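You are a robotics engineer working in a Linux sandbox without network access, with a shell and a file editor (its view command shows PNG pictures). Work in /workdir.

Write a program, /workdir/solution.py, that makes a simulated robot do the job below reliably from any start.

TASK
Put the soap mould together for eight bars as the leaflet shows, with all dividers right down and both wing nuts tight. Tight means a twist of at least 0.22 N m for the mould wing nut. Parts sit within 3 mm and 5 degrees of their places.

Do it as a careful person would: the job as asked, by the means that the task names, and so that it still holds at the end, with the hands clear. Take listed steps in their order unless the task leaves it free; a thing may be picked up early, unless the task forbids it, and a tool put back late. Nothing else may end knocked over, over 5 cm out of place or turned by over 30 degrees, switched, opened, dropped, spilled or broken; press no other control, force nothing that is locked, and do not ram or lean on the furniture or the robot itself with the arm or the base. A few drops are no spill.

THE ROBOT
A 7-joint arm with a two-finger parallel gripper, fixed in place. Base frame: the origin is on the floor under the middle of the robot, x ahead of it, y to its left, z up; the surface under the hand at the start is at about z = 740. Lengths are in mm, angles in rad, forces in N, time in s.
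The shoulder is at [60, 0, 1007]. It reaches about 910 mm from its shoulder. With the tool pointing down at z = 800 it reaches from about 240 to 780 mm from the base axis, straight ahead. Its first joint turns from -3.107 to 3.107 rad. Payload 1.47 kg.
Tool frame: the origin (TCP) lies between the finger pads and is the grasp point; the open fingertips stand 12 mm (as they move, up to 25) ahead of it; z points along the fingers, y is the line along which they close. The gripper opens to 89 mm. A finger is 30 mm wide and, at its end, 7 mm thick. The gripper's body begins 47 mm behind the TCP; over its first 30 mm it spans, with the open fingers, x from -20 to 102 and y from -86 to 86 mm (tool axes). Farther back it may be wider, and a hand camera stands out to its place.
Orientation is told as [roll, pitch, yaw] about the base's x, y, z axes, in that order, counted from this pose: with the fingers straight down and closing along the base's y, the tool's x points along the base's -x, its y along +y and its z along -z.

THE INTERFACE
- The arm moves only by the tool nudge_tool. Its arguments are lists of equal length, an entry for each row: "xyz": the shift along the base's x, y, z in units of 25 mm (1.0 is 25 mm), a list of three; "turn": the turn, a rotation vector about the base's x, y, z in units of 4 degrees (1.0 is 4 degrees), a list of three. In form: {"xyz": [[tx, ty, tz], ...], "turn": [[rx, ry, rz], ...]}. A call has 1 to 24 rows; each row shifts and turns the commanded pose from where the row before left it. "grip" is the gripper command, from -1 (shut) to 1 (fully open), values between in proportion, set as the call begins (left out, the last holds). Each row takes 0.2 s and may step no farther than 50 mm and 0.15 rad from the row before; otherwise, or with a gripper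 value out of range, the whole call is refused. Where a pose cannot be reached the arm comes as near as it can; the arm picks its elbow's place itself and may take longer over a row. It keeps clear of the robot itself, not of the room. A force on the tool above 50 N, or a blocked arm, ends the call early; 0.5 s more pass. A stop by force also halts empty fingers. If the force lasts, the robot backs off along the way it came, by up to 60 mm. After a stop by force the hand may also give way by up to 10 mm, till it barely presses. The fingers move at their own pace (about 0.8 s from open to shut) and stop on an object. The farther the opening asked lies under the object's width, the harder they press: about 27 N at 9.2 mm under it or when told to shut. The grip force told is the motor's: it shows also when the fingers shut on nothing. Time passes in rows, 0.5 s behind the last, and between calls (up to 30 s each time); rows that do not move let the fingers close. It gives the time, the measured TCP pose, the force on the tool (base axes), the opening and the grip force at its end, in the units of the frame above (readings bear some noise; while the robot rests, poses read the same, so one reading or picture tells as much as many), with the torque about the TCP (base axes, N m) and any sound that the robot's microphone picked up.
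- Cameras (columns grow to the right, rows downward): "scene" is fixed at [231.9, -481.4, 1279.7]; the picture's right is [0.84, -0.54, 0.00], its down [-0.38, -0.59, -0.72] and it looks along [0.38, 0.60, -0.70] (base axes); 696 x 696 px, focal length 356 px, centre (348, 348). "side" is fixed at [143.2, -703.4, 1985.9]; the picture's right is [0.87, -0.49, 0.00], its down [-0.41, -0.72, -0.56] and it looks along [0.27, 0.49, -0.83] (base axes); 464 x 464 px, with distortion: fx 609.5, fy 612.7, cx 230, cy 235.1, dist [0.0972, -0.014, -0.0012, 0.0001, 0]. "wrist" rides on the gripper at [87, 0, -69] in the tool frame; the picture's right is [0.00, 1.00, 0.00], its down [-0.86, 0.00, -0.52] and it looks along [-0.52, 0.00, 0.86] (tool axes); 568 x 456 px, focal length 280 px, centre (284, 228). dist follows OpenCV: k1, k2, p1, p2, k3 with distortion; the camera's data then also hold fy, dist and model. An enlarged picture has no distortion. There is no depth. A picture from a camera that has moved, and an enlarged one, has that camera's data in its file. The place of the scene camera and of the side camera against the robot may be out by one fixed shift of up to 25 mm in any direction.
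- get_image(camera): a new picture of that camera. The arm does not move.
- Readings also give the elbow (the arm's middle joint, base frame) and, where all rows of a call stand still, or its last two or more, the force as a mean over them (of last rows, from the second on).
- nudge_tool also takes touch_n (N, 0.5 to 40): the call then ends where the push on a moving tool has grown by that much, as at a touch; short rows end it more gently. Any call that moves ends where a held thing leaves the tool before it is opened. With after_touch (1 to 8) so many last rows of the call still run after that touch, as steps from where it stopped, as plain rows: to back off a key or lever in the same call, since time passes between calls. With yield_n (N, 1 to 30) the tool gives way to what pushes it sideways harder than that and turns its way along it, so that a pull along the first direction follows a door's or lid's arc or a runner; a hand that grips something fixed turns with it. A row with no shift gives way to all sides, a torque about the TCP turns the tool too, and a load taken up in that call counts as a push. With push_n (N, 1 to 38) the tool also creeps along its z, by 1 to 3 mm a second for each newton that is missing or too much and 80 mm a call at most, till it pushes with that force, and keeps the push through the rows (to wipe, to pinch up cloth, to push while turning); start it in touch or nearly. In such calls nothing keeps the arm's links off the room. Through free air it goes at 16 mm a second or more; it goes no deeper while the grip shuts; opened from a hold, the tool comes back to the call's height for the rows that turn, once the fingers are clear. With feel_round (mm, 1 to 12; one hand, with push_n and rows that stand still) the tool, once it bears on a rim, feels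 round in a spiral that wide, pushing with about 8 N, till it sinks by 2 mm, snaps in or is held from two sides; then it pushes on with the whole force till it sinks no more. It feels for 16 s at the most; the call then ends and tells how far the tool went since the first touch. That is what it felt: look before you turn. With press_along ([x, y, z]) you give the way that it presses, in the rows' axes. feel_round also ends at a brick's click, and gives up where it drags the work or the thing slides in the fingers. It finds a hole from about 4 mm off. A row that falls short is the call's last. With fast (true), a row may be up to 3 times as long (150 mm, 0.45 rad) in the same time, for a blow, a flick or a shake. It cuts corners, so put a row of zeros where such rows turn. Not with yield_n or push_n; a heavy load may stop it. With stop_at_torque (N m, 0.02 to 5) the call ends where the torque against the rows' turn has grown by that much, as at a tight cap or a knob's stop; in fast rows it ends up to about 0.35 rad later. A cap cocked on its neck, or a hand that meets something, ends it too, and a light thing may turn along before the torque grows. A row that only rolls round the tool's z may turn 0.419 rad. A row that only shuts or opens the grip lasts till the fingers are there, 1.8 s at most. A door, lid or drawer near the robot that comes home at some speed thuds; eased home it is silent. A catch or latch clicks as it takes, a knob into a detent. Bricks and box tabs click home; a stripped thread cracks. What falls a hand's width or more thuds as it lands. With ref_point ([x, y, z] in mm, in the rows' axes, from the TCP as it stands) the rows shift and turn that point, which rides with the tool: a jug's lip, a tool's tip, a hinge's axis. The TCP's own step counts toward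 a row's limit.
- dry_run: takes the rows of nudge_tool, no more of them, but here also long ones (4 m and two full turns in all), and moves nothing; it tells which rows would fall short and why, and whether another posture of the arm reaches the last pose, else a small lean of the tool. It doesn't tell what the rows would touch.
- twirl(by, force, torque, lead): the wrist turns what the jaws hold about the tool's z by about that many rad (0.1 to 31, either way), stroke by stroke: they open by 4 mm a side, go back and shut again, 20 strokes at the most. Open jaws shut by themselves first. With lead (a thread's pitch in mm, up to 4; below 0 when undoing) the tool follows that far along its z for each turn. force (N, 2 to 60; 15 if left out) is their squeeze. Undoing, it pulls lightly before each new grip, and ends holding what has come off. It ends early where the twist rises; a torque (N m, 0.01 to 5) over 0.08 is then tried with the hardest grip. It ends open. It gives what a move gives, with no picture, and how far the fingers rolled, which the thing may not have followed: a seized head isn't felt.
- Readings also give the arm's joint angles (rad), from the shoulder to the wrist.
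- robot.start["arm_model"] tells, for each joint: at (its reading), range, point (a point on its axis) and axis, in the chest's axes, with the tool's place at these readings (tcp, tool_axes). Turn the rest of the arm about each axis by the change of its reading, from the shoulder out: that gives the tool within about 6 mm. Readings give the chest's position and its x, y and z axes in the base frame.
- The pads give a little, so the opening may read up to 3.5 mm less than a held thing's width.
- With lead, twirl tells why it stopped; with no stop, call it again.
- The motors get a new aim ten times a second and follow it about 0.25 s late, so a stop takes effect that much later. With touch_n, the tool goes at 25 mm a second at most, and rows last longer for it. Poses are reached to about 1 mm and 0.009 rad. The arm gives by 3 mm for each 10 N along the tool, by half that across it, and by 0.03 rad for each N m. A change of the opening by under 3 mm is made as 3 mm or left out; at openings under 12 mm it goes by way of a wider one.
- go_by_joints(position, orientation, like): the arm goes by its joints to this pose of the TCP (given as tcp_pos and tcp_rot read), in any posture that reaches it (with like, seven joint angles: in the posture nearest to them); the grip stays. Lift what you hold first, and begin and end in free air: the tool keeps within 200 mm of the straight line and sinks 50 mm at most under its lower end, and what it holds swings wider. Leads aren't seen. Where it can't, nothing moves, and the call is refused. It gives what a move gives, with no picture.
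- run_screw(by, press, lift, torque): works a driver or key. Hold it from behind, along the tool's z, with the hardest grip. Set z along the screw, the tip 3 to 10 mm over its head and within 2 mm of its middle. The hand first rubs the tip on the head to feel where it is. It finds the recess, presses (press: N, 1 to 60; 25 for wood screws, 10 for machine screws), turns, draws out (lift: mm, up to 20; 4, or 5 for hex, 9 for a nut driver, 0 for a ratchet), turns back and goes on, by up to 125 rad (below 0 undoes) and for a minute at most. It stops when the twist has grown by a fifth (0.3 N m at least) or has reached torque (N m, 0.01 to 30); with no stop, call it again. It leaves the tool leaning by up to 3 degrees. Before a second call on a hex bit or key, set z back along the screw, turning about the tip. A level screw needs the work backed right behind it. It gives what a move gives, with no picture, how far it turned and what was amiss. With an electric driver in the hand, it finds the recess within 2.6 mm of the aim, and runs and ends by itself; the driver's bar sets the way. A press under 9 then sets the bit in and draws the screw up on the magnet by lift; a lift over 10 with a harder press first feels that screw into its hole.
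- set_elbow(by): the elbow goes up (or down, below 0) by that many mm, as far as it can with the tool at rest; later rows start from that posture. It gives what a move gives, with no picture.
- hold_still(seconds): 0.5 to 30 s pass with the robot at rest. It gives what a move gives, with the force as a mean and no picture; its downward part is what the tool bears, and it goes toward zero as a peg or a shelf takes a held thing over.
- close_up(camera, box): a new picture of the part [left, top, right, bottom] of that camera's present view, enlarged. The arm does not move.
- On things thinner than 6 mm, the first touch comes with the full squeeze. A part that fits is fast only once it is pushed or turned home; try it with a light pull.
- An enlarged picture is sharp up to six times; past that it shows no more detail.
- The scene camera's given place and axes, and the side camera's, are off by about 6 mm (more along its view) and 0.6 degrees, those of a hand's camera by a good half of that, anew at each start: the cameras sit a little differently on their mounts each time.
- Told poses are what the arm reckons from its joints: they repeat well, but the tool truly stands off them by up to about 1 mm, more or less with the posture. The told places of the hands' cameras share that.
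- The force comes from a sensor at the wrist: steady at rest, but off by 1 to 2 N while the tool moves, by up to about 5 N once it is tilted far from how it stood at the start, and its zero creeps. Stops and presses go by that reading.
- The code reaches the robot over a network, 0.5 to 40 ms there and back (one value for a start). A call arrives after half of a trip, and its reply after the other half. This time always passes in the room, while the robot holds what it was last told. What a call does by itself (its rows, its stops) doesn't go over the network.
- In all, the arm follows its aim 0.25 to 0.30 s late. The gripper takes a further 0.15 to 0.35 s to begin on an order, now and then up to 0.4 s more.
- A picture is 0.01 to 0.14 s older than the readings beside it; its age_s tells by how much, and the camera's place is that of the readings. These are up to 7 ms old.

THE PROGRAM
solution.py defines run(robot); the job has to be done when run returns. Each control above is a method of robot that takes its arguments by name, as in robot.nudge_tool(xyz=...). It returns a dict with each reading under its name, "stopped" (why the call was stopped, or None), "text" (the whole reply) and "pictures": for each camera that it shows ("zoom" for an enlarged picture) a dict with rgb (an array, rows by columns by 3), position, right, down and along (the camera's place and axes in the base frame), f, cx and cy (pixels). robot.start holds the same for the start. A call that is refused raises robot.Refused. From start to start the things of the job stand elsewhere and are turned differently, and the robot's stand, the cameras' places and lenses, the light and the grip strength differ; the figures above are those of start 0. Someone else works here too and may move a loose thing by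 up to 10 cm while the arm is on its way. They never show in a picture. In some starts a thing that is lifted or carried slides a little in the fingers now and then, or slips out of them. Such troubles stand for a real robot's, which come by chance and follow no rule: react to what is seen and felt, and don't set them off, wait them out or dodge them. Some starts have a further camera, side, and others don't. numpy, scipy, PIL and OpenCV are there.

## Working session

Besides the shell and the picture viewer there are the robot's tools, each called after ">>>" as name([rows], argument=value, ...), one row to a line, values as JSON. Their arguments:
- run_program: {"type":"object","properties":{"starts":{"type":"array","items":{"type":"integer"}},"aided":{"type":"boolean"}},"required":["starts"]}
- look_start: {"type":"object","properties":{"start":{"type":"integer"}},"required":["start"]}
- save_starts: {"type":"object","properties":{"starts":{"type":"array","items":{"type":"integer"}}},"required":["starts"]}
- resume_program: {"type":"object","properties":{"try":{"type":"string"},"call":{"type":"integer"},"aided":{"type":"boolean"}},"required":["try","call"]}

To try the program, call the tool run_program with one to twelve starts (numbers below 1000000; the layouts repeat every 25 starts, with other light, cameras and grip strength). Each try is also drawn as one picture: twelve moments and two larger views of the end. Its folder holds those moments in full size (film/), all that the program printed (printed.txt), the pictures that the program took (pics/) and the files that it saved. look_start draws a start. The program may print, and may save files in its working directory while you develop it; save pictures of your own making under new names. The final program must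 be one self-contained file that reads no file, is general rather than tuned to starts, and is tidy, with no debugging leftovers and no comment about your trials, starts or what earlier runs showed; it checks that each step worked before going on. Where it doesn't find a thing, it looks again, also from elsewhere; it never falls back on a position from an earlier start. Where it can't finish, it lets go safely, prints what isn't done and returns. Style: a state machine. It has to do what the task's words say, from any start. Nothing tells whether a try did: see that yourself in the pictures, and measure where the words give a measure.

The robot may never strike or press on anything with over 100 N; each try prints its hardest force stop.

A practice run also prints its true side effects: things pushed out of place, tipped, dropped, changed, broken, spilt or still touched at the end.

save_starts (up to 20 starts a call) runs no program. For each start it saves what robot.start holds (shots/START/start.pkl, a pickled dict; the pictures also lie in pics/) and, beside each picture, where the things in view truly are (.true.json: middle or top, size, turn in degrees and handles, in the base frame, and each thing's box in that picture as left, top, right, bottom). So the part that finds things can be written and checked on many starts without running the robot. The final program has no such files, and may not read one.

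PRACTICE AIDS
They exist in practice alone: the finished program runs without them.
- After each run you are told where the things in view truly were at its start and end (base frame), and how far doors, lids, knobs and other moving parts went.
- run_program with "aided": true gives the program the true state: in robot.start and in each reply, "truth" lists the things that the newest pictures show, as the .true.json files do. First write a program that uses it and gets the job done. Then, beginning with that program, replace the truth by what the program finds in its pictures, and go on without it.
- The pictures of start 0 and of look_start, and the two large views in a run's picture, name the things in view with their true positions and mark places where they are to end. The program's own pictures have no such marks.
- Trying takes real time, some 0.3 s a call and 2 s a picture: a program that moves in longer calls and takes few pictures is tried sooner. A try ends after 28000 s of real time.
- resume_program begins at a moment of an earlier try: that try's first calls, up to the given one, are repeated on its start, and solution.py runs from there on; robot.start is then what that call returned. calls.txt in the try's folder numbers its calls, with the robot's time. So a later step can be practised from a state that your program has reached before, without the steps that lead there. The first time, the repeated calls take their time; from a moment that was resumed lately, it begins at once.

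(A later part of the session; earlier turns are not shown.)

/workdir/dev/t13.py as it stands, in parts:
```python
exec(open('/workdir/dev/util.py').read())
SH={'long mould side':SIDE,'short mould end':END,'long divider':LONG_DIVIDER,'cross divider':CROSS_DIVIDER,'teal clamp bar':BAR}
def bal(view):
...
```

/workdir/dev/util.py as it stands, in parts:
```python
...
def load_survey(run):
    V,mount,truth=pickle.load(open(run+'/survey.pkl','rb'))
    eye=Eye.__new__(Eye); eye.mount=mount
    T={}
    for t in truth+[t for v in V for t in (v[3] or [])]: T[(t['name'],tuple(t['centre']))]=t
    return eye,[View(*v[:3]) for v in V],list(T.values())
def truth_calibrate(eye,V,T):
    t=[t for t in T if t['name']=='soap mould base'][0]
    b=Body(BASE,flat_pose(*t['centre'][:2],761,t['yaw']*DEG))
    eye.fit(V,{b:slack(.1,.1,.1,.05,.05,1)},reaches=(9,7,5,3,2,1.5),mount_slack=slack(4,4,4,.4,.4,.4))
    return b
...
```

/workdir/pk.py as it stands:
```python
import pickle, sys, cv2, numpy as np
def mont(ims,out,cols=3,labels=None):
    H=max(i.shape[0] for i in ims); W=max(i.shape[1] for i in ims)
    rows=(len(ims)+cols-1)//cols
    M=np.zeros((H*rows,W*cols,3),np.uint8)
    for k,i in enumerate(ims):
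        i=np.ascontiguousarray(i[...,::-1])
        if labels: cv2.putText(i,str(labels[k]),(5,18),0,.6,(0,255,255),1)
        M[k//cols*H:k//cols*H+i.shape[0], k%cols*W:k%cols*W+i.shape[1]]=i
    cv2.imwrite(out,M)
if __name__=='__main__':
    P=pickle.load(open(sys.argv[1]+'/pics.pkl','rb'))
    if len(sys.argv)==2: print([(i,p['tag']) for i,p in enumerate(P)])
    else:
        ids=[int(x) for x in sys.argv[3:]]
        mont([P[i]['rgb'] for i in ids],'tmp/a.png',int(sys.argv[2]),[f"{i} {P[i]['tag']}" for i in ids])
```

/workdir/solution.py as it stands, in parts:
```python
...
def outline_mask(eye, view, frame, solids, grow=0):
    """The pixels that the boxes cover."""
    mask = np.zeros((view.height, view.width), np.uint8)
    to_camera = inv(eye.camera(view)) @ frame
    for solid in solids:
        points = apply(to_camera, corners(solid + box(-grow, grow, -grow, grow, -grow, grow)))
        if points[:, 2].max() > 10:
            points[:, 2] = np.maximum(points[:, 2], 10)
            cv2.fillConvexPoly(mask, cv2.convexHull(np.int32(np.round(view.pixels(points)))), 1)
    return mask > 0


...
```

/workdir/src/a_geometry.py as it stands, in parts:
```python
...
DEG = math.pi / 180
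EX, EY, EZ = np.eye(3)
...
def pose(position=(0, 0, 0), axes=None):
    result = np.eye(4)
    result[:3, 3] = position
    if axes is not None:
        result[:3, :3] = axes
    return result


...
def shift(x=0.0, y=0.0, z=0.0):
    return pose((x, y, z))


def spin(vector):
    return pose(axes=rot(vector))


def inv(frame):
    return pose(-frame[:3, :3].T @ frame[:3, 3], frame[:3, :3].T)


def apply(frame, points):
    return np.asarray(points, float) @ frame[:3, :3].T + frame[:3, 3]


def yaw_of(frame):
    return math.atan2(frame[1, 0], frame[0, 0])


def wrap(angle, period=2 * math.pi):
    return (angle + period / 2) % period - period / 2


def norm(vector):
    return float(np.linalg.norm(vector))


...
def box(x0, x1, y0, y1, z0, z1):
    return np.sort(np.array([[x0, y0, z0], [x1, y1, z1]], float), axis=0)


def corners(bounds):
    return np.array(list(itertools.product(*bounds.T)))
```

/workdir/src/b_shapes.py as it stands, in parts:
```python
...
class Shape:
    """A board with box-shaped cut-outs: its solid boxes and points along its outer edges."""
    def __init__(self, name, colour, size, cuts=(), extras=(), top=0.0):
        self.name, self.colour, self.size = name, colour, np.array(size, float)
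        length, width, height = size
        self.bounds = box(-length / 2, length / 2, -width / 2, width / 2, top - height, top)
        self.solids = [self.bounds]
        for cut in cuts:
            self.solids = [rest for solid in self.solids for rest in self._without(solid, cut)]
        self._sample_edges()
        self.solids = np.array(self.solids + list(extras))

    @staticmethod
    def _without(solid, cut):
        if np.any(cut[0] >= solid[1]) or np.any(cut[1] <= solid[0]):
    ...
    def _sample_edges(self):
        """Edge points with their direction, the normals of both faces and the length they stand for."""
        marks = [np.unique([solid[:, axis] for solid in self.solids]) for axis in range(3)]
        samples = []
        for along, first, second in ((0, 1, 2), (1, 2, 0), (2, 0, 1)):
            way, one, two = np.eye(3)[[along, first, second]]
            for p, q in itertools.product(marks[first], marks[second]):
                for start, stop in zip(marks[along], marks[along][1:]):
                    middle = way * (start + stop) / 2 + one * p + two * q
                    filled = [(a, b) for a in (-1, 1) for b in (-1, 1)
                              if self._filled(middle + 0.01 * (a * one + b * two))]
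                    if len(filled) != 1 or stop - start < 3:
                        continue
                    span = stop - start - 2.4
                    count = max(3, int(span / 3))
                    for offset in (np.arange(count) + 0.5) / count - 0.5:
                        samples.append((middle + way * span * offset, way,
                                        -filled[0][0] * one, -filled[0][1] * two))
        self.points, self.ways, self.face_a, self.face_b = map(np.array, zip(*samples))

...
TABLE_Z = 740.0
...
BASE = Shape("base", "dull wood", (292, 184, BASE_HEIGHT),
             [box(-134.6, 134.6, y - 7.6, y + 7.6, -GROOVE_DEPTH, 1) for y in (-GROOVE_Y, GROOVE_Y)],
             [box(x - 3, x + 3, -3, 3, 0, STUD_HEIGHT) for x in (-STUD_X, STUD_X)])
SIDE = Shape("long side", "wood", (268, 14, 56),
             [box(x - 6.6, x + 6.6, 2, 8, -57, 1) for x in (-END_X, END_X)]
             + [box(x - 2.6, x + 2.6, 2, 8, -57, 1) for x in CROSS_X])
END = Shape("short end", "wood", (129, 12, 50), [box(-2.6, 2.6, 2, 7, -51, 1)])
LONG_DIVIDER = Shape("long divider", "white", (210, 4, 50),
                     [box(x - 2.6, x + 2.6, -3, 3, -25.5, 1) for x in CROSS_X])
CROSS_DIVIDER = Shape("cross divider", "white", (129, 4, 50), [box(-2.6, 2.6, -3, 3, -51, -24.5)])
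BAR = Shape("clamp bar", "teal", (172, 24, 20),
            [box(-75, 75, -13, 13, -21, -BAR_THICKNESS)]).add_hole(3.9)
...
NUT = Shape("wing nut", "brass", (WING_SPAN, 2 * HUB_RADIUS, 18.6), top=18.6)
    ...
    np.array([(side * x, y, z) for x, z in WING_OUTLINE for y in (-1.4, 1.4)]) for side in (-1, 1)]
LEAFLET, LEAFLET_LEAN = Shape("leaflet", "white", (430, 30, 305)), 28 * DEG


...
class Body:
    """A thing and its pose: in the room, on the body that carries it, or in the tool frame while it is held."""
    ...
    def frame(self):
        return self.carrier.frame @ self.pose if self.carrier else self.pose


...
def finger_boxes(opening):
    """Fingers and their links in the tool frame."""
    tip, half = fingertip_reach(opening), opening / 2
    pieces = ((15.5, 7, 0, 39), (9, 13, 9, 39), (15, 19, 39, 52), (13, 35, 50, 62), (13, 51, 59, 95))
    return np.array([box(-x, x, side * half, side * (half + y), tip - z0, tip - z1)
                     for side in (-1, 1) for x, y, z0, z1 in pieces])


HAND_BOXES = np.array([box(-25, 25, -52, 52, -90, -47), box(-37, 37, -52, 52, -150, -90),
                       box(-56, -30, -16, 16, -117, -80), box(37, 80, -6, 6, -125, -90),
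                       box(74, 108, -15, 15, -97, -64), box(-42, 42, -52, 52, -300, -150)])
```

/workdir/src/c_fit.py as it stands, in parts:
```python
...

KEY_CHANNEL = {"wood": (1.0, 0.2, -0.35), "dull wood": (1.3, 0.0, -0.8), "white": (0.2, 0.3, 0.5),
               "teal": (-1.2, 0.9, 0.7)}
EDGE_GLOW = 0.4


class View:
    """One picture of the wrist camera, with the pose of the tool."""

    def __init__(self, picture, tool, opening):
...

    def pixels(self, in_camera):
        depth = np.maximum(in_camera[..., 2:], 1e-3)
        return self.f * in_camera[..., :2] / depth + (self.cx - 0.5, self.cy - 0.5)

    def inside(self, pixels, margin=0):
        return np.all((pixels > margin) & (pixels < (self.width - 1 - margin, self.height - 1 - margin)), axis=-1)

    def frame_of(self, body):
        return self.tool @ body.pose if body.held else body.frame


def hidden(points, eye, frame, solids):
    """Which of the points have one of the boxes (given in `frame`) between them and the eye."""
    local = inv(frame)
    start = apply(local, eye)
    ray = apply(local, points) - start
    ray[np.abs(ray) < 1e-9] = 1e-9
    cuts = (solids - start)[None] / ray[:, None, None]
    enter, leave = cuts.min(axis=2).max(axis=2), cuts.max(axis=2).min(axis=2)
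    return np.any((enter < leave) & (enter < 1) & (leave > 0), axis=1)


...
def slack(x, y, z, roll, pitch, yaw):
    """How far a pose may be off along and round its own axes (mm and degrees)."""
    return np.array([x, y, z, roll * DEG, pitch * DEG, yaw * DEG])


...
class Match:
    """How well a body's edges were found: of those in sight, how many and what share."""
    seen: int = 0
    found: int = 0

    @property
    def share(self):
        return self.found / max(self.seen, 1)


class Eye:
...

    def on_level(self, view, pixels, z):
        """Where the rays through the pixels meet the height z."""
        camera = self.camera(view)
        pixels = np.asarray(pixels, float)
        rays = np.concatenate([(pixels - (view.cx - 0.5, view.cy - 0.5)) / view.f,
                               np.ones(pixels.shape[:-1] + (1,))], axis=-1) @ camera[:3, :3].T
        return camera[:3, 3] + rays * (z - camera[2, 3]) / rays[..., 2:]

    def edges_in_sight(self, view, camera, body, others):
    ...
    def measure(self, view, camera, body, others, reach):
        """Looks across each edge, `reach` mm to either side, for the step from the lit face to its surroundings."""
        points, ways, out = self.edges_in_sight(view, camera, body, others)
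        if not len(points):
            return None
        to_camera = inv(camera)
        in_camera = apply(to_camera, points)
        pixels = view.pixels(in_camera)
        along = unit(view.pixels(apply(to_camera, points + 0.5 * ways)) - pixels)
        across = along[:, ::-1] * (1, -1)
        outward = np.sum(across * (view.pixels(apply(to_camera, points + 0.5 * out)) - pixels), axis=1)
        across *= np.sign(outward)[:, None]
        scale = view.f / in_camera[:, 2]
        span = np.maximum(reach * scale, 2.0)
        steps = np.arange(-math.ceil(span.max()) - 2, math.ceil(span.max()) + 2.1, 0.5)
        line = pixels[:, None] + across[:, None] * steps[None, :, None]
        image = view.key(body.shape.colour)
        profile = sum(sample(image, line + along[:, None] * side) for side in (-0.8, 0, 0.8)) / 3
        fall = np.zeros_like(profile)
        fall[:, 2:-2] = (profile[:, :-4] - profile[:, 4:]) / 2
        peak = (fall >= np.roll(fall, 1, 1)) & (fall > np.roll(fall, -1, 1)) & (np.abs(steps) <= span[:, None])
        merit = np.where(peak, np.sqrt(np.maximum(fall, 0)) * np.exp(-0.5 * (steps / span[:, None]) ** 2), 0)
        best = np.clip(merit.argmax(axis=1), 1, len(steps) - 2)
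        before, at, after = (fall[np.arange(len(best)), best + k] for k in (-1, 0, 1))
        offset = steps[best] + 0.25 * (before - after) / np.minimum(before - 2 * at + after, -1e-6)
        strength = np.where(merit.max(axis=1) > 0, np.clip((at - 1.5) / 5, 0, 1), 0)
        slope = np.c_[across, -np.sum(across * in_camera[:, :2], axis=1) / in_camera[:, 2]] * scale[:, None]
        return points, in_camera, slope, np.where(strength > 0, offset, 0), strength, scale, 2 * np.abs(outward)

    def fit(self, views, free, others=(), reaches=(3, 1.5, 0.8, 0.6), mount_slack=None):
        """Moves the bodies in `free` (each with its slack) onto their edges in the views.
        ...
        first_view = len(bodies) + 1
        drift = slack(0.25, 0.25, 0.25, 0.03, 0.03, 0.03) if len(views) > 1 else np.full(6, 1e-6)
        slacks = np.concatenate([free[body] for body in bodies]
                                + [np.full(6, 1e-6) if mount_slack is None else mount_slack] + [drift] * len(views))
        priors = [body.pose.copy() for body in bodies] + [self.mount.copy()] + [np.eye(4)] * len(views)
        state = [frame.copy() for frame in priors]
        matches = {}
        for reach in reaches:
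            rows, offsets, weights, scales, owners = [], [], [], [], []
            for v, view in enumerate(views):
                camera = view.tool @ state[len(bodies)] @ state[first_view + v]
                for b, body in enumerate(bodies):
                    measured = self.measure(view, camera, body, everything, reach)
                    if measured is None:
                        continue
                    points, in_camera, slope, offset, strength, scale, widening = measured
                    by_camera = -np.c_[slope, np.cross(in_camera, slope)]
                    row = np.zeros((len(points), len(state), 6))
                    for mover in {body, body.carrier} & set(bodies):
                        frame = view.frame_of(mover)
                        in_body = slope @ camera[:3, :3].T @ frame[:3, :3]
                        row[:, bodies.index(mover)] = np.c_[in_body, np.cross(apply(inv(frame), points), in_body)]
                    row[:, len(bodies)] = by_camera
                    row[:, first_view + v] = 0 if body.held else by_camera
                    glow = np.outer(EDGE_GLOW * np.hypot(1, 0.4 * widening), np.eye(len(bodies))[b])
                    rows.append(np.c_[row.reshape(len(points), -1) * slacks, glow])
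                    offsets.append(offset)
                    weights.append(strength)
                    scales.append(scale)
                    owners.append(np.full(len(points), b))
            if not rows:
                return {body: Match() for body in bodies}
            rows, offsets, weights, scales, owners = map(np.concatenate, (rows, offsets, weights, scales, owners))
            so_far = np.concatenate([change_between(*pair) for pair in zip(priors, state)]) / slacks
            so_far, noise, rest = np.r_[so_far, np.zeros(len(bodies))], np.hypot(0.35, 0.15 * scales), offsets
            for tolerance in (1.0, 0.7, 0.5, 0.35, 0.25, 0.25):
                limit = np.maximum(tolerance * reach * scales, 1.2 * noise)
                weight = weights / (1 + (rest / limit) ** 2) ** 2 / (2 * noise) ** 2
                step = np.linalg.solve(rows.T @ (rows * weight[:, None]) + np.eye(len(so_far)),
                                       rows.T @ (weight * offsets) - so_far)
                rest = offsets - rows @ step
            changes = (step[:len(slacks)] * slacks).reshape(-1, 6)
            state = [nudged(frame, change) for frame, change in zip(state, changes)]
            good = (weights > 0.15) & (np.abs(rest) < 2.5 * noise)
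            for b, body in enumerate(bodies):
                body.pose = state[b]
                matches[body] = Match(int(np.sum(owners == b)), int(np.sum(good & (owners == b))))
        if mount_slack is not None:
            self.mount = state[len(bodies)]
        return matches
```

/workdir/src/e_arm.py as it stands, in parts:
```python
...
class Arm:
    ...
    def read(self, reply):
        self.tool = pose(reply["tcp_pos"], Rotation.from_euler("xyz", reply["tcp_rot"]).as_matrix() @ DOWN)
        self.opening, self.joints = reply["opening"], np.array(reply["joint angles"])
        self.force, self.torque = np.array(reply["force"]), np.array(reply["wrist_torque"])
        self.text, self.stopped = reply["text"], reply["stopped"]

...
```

```bash
cd /workdir && cp -r src tmp/src_v1 && python3 - <<'E'
import re
p='src/c_fit.py'; s=open(p).read()
s=s.replace('''KEY_CHANNEL = {"wood": (1.0, 0.2, -0.35), "dull wood": (1.3, 0.0, -0.8), "white": (0.2, 0.3, 0.5),
               "teal": (-1.2, 0.9, 0.7)}
EDGE_GLOW = 0.4
''','''KEY_CHANNEL = {"wood": (1.0, 0.2, -0.35), "dull wood": (1.3, 0.0, -0.8), "white": (0.2, 0.3, 0.5),
               "teal": (-1.2, 0.9, 0.7)}
EDGE_GLOW = 0.8


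def ramp(values, zero, one):
    return np.clip((values - zero) / (one - zero), 0, 1)
''')
s=s.replace('''    def pixels(self, in_camera):''','''    def grey(self):
        """The commonest dull colour, which from above is that of the table."""
        colours = self.rgb[::3, ::3].reshape(-1, 3)
        total = colours.sum(axis=1)
        dull = colours[(np.ptp(colours, axis=1) < 0.12 * total) & (total > 150) & (total < 570)]
        return np.median(dull, axis=0) if len(dull) else np.float32((110, 110, 110))

    def likeness(self, colour):
        """From 0 to 1, how well each pixel fits a part's colour."""
        red, green, blue = np.moveaxis(cv2.GaussianBlur(self.rgb, (0, 0), 0.6) / self.grey(), -1, 0)
        total = red + green + blue + 0.1
        warm, yellow = (red - green) / total, (green - blue) / total
        if colour == "white":
            return ramp(total, 3.8, 4.7) * ramp(np.abs(warm + yellow), 0.1, 0.06)
        if colour == "teal":
            return ramp(warm, -0.03, -0.06) * ramp(yellow, 0.02, 0)
        if colour == "brass":
            return ramp(yellow - 0.5 * np.abs(warm), 0.1, 0.14) * ramp(total, 0.8, 1.4)
        return ramp(yellow, 0.02, 0.045) * ramp(warm, 0, 0.02) * ramp(yellow - 0.55 * warm, 0, 0.015)

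    def pixels(self, in_camera):''')
s=s.replace('''def hidden(points, eye, frame, solids):
    """Which of the points have one of the boxes (given in `frame`) between them and the eye."""
    local = inv(frame)
    start = apply(local, eye)
    ray = apply(local, points) - start
    ray[np.abs(ray) < 1e-9] = 1e-9
    cuts = (solids - start)[None] / ray[:, None, None]
    enter, leave = cuts.min(axis=2).max(axis=2), cuts.max(axis=2).min(axis=2)
    return np.any((enter < leave) & (enter < 1) & (leave > 0), axis=1)
''','''def first_hit(starts, rays, frame, solids):
    """After how many of its own lengths each ray meets one of the boxes, which are given in `frame`."""
    starts, rays = apply(inv(frame), starts)[..., None, None, :], (rays @ frame[:3, :3])[..., None, None, :]
    cuts = (solids - starts) / np.where(np.abs(rays) < 1e-9, 1e-9, rays)
    enter, leave = cuts.min(axis=-2).max(axis=-1), cuts.max(axis=-2).min(axis=-1)
    return np.where((enter < leave) & (leave > 0), enter, np.inf).min(axis=-1)


def hidden(points, eye, frame, solids):
    return first_hit(eye, points - eye, frame, solids) < 1
''')
s=s.replace('''    """How well a body's edges were found: of those in sight, how many and what share."""
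    seen: int = 0
    found: int = 0

    @property
    def share(self):
        return self.found / max(self.seen, 1)
''','''    """How many of a body's edge points were in sight and how many were found; `ends` counts the crosswise ones."""
    seen: int = 0
    found: float = 0.0
    ends: float = 0.0

    @property
    def share(self):
        return self.found / max(self.seen, 1)

    @property
    def merit(self):
        return 2 * self.found - self.seen + 2 * self.ends
''')
s=s.replace('''        return points, in_camera, slope, np.where(strength > 0, offset, 0), strength, scale, 2 * np.abs(outward)
''','''        crosswise = np.abs(ways @ view.frame_of(body)[:3, 0]) < 0.5
        return (points, in_camera, slope, 2 * np.abs(outward),
                (np.where(strength > 0, offset, 0), strength, scale, crosswise))
''')
s=s.replace('''            rows, offsets, weights, scales, owners = [], [], [], [], []
''','''            samples = []
''')
s=s.replace('''points, in_camera, slope, offset, strength, scale, widening = measured''','''points, in_camera, slope, widening, readings = measured''')
s=s.replace('''                    rows.append(np.c_[row.reshape(len(points), -1) * slacks, glow])
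                    offsets.append(offset)
                    weights.append(strength)
                    scales.append(scale)
                    owners.append(np.full(len(points), b))
            if not rows:
                return {body: Match() for body in bodies}
            rows, offsets, weights, scales, owners = map(np.concatenate, (rows, offsets, weights, scales, owners))
''','''                    samples.append((np.c_[row.reshape(len(points), -1) * slacks, glow],
                                    np.full(len(points), b), *readings))
            if not samples:
                return {body: Match() for body in bodies}
            rows, owners, offsets, weights, scales, crosswise = map(np.concatenate, zip(*samples))
''')
s=s.replace('''            good = (weights > 0.15) & (np.abs(rest) < 2.5 * noise)
            for b, body in enumerate(bodies):
                body.pose = state[b]
                matches[body] = Match(int(np.sum(owners == b)), int(np.sum(good & (owners == b))))
''','''            found = ramp(weights, 0, 0.4) * (np.abs(rest) < 2.5 * noise)
            for b, body in enumerate(bodies):
                body.pose, own = state[b], owners == b
                matches[body] = Match(int(own.sum()), found[own].sum(), found[own & crosswise].sum())
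''')
s=s.replace('''    def on_level(self, view, pixels, z):
        """Where the rays through the pixels meet the height z."""
        camera = self.camera(view)
        pixels = np.asarray(pixels, float)
        rays = np.concatenate([(pixels - (view.cx - 0.5, view.cy - 0.5)) / view.f,
                               np.ones(pixels.shape[:-1] + (1,))], axis=-1) @ camera[:3, :3].T
        return camera[:3, 3] + rays * (z - camera[2, 3]) / rays[..., 2:]
''','''    def rays(self, view, pixels):
        """The rays through the pixels, each reaching 1 mm along the camera's view."""
        plane = (np.asarray(pixels, float) - (view.cx - 0.5, view.cy - 0.5)) / view.f
        return np.concatenate([plane, np.ones(plane.shape[:-1] + (1,))], axis=-1) @ self.camera(view)[:3, :3].T

    def on_level(self, view, pixels, z):
        """Where the rays through the pixels meet the height z."""
        eye, rays = self.camera(view)[:3, 3], self.rays(view, pixels)
        return eye + rays * (z - eye[2]) / rays[..., 2:]
''')
open(p,'w').write(s)

p='src/b_shapes.py'; s=open(p).read()
s=s.replace('''        self._sample_edges()
        self.solids = np.array(self.solids + list(extras))
''','''        self._sample_edges()
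        self.middle = self.bounds.mean(axis=0)
        self.solids = np.array(self.solids + list(extras))
        self.hull = np.array([self.bounds] + list(extras))
''')
s=s.replace('''LEAFLET, LEAFLET_LEAN = Shape("leaflet", "white", (430, 30, 305)), 28 * DEG
''','''LEAFLET = Shape("leaflet", "white", (430, 305, 20))
LEAFLET_SLOPE = 62 * DEG
RACK_FLOOR, PEG_HEIGHT, RACK_SIDE_SLOT, RACK_PEG_ROW = 6.0, 18.0, 50.0, 79.0
LONG_RACK = Shape("rack", "red", (180, 140, RACK_FLOOR), extras=[
    box(x - 7, x + 7, -70, 70, 0, PEG_HEIGHT) for x in (-RACK_PEG_ROW, RACK_PEG_ROW)])
SHORT_RACK = Shape("rack", "red", (100, 212, RACK_FLOOR), extras=[
    box(x - 7, x + 7, -106, 106, 0, PEG_HEIGHT) for x in (-40, 40)])
''')
open(p,'w').write(s)
E
cat > src/d_find.py <<'E'
# ---------------------------------------------------------------- finding things on the table

HALF_TURN = spin(EZ * math.pi)


def outline_mask(eye, view, frame, solids, grow=0):
    """The pixels that the boxes cover."""
    mask = np.zeros((view.height, view.width), np.uint8)
    to_camera = inv(eye.camera(view)) @ frame
    for solid in grown(solids, grow):
        points = apply(to_camera, corners(solid))
        if points[:, 2].max() > 10:
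            points[:, 2] = np.maximum(points[:, 2], 10)
            cv2.fillConvexPoly(mask, cv2.convexHull(np.int32(np.round(view.pixels(points)))), 1)
    return mask > 0


class Relief:
    """The height of the known things over a grid on the table."""
    CELL, ORIGIN, CELLS = 3.0, np.array([0.0, -900.0]), (400, 600)

    def __init__(self, bodies, grow=0.0):
        self.heights = np.full(self.CELLS, TABLE_Z)
        for body in bodies:
            for solid in grown(body.shape.hull, grow):
                low, high = np.sort(self.cell_of(apply(body.frame, corners(solid))), axis=0)[[0, -1]]
                window = tuple(slice(first, last + 1) for first, last in zip(low, high))
                places = self.ORIGIN + self.CELL * np.moveaxis(np.mgrid[window], 0, -1)
                tops = 2000 - first_hit(np.dstack([places, np.full(places.shape[:2], 2000)]), -EZ, body.frame, solid[None])
                self.heights[window] = np.maximum(self.heights[window], tops)

    def cell_of(self, points):
        return np.clip(np.int32((points[..., :2] - self.ORIGIN) / self.CELL + 0.5), 0, np.subtract(self.CELLS, 1))

    def under(self, points):
        cells = self.cell_of(points)
        return self.heights[cells[..., 0], cells[..., 1]]


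@dataclass
class Attitude:
    """A way to rest: which face is up, at what heights and slope, and how far it may tip along and across."""
    face: np.ndarray
    heights: tuple
    slope: float = 0.0
    tips: tuple = (0.0, 0.0)


class Search:
    """Looks in several views for a part's upper face: a rectangle of its colour, brighter than what is round it."""

    def __init__(self, eye, views, known):
        self.eye, self.views, self.known = eye, views, []
        self.random = np.random.default_rng(len(known))
        self.depths = [np.where(outline_mask(eye, view, view.tool, np.r_[finger_boxes(view.opening), HAND_BOXES[:1]], 3),
                                0, 3000).astype(np.float32) for view in views]
        self.covers = [np.full(depth.shape, "", "U5") for depth in self.depths]
        self.add(*known)

    def add(self, *bodies):
        """Takes bodies as known: they hide what is behind them and account for their own colour."""
        self.known += bodies
        self.relief = Relief(self.known, -1.0)
        for body, (view, depth, cover) in itertools.product(bodies, zip(self.views, self.depths, self.covers)):
            rows, columns = np.nonzero(outline_mask(self.eye, view, body.frame, body.shape.hull, 3))
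            start, rays = self.eye.camera(view)[:3, 3], self.eye.rays(view, np.c_[columns, rows])
            depth[rows, columns] = np.minimum(depth[rows, columns], first_hit(start, rays, body.frame, body.shape.hull))
            cover[rows, columns] = body.shape.colour.split()[-1]

    def layers(self, colour):
        """For each view: the key channel, the colour's likeness, its part that is not accounted for, and depth."""
        for view, depth, cover in zip(self.views, self.depths, self.covers):
            like = view.likeness(colour)
            key = view.key(colour) / view.grey().mean() if colour in KEY_CHANNEL else like
            yield np.float32(np.dstack([key, like, like * (cover != colour.split()[-1]), depth]))

    def readings(self, layers, points):
        """What each view's layers hold at a table of points, and which of these the view shows."""
        for view, layer in zip(self.views, layers):
            to_camera = np.float32(inv(self.eye.camera(view)))
            in_camera = (points.reshape(-1, 3) @ to_camera[:3, :3].T + to_camera[:3, 3]).reshape(points.shape)
            values = cv2.remap(layer, np.float32(view.pixels(in_camera)), None, cv2.INTER_LINEAR)
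            yield values, in_camera[..., 2] < values[..., 3] + 4

    def presence(self, layers, points, own_colour=0.0):
        """How surely the views show the colour at the points, counting less where known things have it."""
        total, count = 0.0, 0.5
        for values, shown in self.readings(layers, points):
            total, count = total + shown * (values[..., 2] + own_colour * (values[..., 1] - values[..., 2])), count + shown
        return total / count

    def scores(self, layers, size, centres, axes, blur):
        """How well rectangles with these centres and axes fit; `blur` is how far their edges may be off."""
        spread = np.linspace(-0.44, 0.44, 6)
        rim = np.array([(x, side / 2, 0) for side in (-1, 1) for x in spread]
                       + [(side / 2, y, 0) for side in (-1, 1) for y in (-0.25, 0.25)])
        out = np.trunc(2 * rim)
        local = np.r_[rim * size - out * np.minimum(blur, size / 2), rim * size + out * (blur + 0.7)]
        points = np.float32(centres[:, None] + local @ np.swapaxes(axes, 1, 2))
        total, count = 0.0, 0.5
        for values, shown in self.readings(layers, points):
            (inside, outside), shown = np.split(values, 2, axis=1), np.logical_and(*np.split(shown, 2, axis=1))
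            step = np.clip(5 * (inside[..., 0] - outside[..., 0]), -0.5, 1)
            total = total + shown * (inside[..., 1] * (0.6 * step + 0.3) + 0.4 * inside[..., 2] - 0.3)
            count = count + shown
        spine = points[:, :len(rim)] - 0.8 * size[2] * axes[:, None, :, 2]
        sunk = np.mean(np.clip((self.relief.under(spine) - spine[..., 2] - 3) / 6, 0, 1), axis=1)
        return (total / count) @ np.r_[np.full(12, 0.7 / 12), np.full(4, 0.3 / 4)] - 0.5 * sunk

    def rectangles(self, shape, attitude, area):
        """The likeliest poses of the shape in this attitude, with their scores."""
        layers, random = list(self.layers(shape.colour)), self.random
        size = np.abs(attitude.face @ shape.size)
        tips = np.array([attitude.tips[1], attitude.tips[0], 0])
        places = np.float32(random.uniform(np.r_[area[0], attitude.heights[0]], np.r_[area[1], attitude.heights[1]],
                                           (600, 600, 3)))
        odds = (self.presence(layers, places, 0.5) ** 4).ravel() + 1e-9
        centres = places.reshape(-1, 3)[random.choice(odds.size, 30000, p=odds / odds.sum(dtype=float))]
        angles = random.uniform(-1, 1, centres.shape) * (tips * random.random((len(centres), 1)) + (0, 0, math.pi))
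        for blur, count in ((5, 400), (5, 300), (4, 300), (4, 200), (3, 200), (3, 100), (2, 100), (2, 100), (1.5, 40)):
            axes = Rotation.from_euler("xyz", angles + (attitude.slope, 0, 0)).as_matrix()
            scores = self.scores(layers, size, centres, axes, blur)
            order = np.argsort(-scores)
            niches = np.round(np.c_[centres / (4 * blur), wrap(angles[:, 2], math.pi) / 0.15])[order]
            best = order[np.sort(np.unique(niches, axis=0, return_index=True)[1])[:count]]
            results = [(scores[k], pose(centres[k], axes[k])) for k in best]
            parents = np.repeat(best, 8000 // len(best))
            stride = blur * random.random((len(parents), 1)) * (np.diff(parents, prepend=-1) == 0)[:, None]
            moves = random.normal(size=(len(parents), 3)) * stride * (4, 1, 2)
            centres = centres[parents] + np.einsum("nij,nj->ni", axes[parents], moves)
            centres[:, 2] = np.clip(centres[:, 2], *attitude.heights)
            angles = angles[parents] + random.normal(size=(len(parents), 3)) * stride * (5, 4, 2) / size[[1, 0, 0]]
            angles[:, :2] = np.clip(angles[:, :2], -tips[:2], tips[:2])
        to_shape = shift(z=-size[2] / 2) @ pose(axes=attitude.face) @ shift(*-shape.middle)
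        return [(score, frame @ to_shape) for score, frame in results]

    def brass_spots(self, area):
        """Places where the views agree on brass that lies on top of the known things, the surest first."""
        places = np.moveaxis(np.mgrid[area[0][0]:area[1][0]:3, area[0][1]:area[1][1]:3, :1], 0, -1)[:, :, 0]
        places[..., 2] = self.relief.under(places) + NUT.middle[2]
        amount = cv2.GaussianBlur(np.float32(self.presence(list(self.layers("brass")), np.float32(places))), (0, 0), 2.5)
        peaks = (amount == ndimage.maximum_filter(amount, 15)) & (amount > 0.05)
        return sorted(zip(amount[peaks], places[peaks]), key=lambda spot: -spot[0])
E
python3 - <<'E'
p='/workdir/src/a_geometry.py'; s=open(p).read()
s=s.replace('''def corners(bounds):''','''def grown(solids, margin):
    return solids + np.array([[-margin], [margin]])


def corners(bounds):''')
open(p,'w').write(s)
E
cat > dev/t8.py <<'E'
exec(open('/workdir/dev/util.py').read())
NAME={BASE:'soap mould base',SIDE:'long mould side',END:'short mould end',LONG_DIVIDER:'long divider',CROSS_DIVIDER:'cross divider',BAR:'teal clamp bar'}
AREA=((200,-680),(900,700)); I=np.eye(3)
for run in sys.argv[1:]:
    eye,V,T=load_survey(run); t0=time.time(); out=[]
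    S=Search(eye,V[:7],[]); sc,f=S.rectangles(BASE,Attitude(I,(761,761)),AREA)[0]; base=Body(BASE,f)
    m=eye.fit(V,{base:slack(8,8,.7,.05,.05,2)},reaches=(9,7,5,3,2,1.2,.8),mount_slack=slack(3,3,3,.4,.4,.4))[base]
    out.append('B%.2f/%.2f'%(sc,m.share))
    S=Search(eye,V[:7],[base])
    z=740+152.5*math.sin(LEAFLET_SLOPE)
    sc,f=S.rectangles(LEAFLET,Attitude(I,(z,z),LEAFLET_SLOPE),((750,-400),(1100,400)))[0]; L=Body(LEAFLET,f); S.add(L)
    lf=[t for t in T if 'leaf' in t['name']]
    out.append('L%.2f%s'%(sc,(np.r_[f[:2,3]-lf[0]['centre'][:2],wrap(yaw_of(f)-lf[0]['yaw']*DEG)/DEG].round()) if lf else '?'))
    for sh,hs,n in ((BAR,(760,760),2),(SIDE,(796,802),2),(END,(796,796),2),(LONG_DIVIDER,(796,796),1),(CROSS_DIVIDER,(796,796),3)):
        tr=[t for t in T if t['name']==NAME[sh]]
        for k in range(n+1):
            sc,f=S.rectangles(sh,Attitude(I,hs,tips=(.04*(sh is SIDE),0)),AREA)[0]; b=Body(sh,f)
            if k==n: out.append('(%.2f)'%sc); break
            opts=[]
            for turn in (np.eye(4),HALF_TURN):
                b=Body(sh,f@turn); m=eye.fit(V[:7],{b:slack(3,2,1,.3,1,1)},S.known,(3,2,1.5))[b]; opts.append((m.merit,m,b))
            _,m,b=max(opts,key=lambda o:o[0]); S.add(b)
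            t=min(tr,key=lambda t:norm(b.pose[:2,3]-t['centre'][:2])); d=norm(b.pose[:2,3]-t['centre'][:2]); a=wrap(yaw_of(b.pose)-t['yaw']*DEG,2*math.pi if sh in(SIDE,END) else math.pi)/DEG
            out.append('%s%.2f/%.2f'%(sh.name.split()[0][0]+sh.name.split()[1][0],sc,m.share)+('!BAD(%.0f,%.0f)'%(d,a) if d>3 or abs(a)>1.5 else ''))
    N=[t['centre'] for t in T if 'nut' in t['name']]
    out+=['n%.2f:%.0f'%(a,min(norm(p[:2]-n[:2]) for n in np.array(N))) for a,p in S.brass_spots(AREA)[:3]]
    print(run[-2:],'%.0fs'%(time.time()-t0),' '.join(out).replace('0.','.'),flush=True)
E
(python3 dev/t8.py runs/013_start2[5-7] & python3 dev/t8.py runs/013_start3[0-2]; wait)
```

```text
30 84s B.84/1.00 L.15[-44. 126. 165.] cb.87/1.00 cb.81/1.00 (.26) ls.83/.88 ls.76/.99 (.32) se.88/1.00 se.79/.98 (.52) ld.85/.98 (.48) cd.89/.99 cd.88/.99 cd.84/.99 (.54) n.20:3 n.19:6
25 99s B.74/1.00 L.21[-22.   6.  -.] cb.85/.95 cb.85/1.00 (.27) ls.86/.99 ls.79/1.00 (.31) se.86/1.00 se.63/.98 (.49) ld.80/.98 (.45) cd.83/1.00 cd.83/1.00 cd.75/1.00 (.49) n.21:3 n.20:3
26 74s B.47/1.00 L.21[-22.   5.   .] cb.89/1.00 cb.87/1.00 (.34) ls.77/.99 ls.60/.99 (.33) se.89/.99 se.73/.98 (.52) ld.78/.96 (.47) cd.88/.99 cd.87/.99 cd.87/.99 (.52) n.23:3 n.11:3
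31 91s B.61/1.00 L.25[-2.  11.  -.] cb.89/1.00 cb.88/1.00 (.26) ls.83/.99 ls.74/1.00 (.31) se.87/1.00 se.76/.98 (.46) ld.80/.99 (.49) cd.88/1.00 cd.87/1.00 cd.86/1.00 (.52) n.22:3 n.21:3
32 73s B.71/.96 L.18[-22.   3.  -.] cb.87/.96 cb.52/.99 (.25) ls.81/.97 ls.76/.87 (.30) se.87/1.00 se.72/.98 (.50) ld.78/.92 (.47) cd.88/.99 cd.87/.99 cd.79/.99 (.52) n.21:2 n.20:3
27 78s B.62/.99 L.22[-18.  -9.  -.] cb.90/1.00 cb.83/1.00 (.29) ls.81/.99 ls.75/.97 (.32) se.88/1.00 se.81/.98 (.47) ld.81/.98 (.46) cd.87/.99 cd.87/.99 cd.87/1.00 (.52) n.19:4 n.18:3
```

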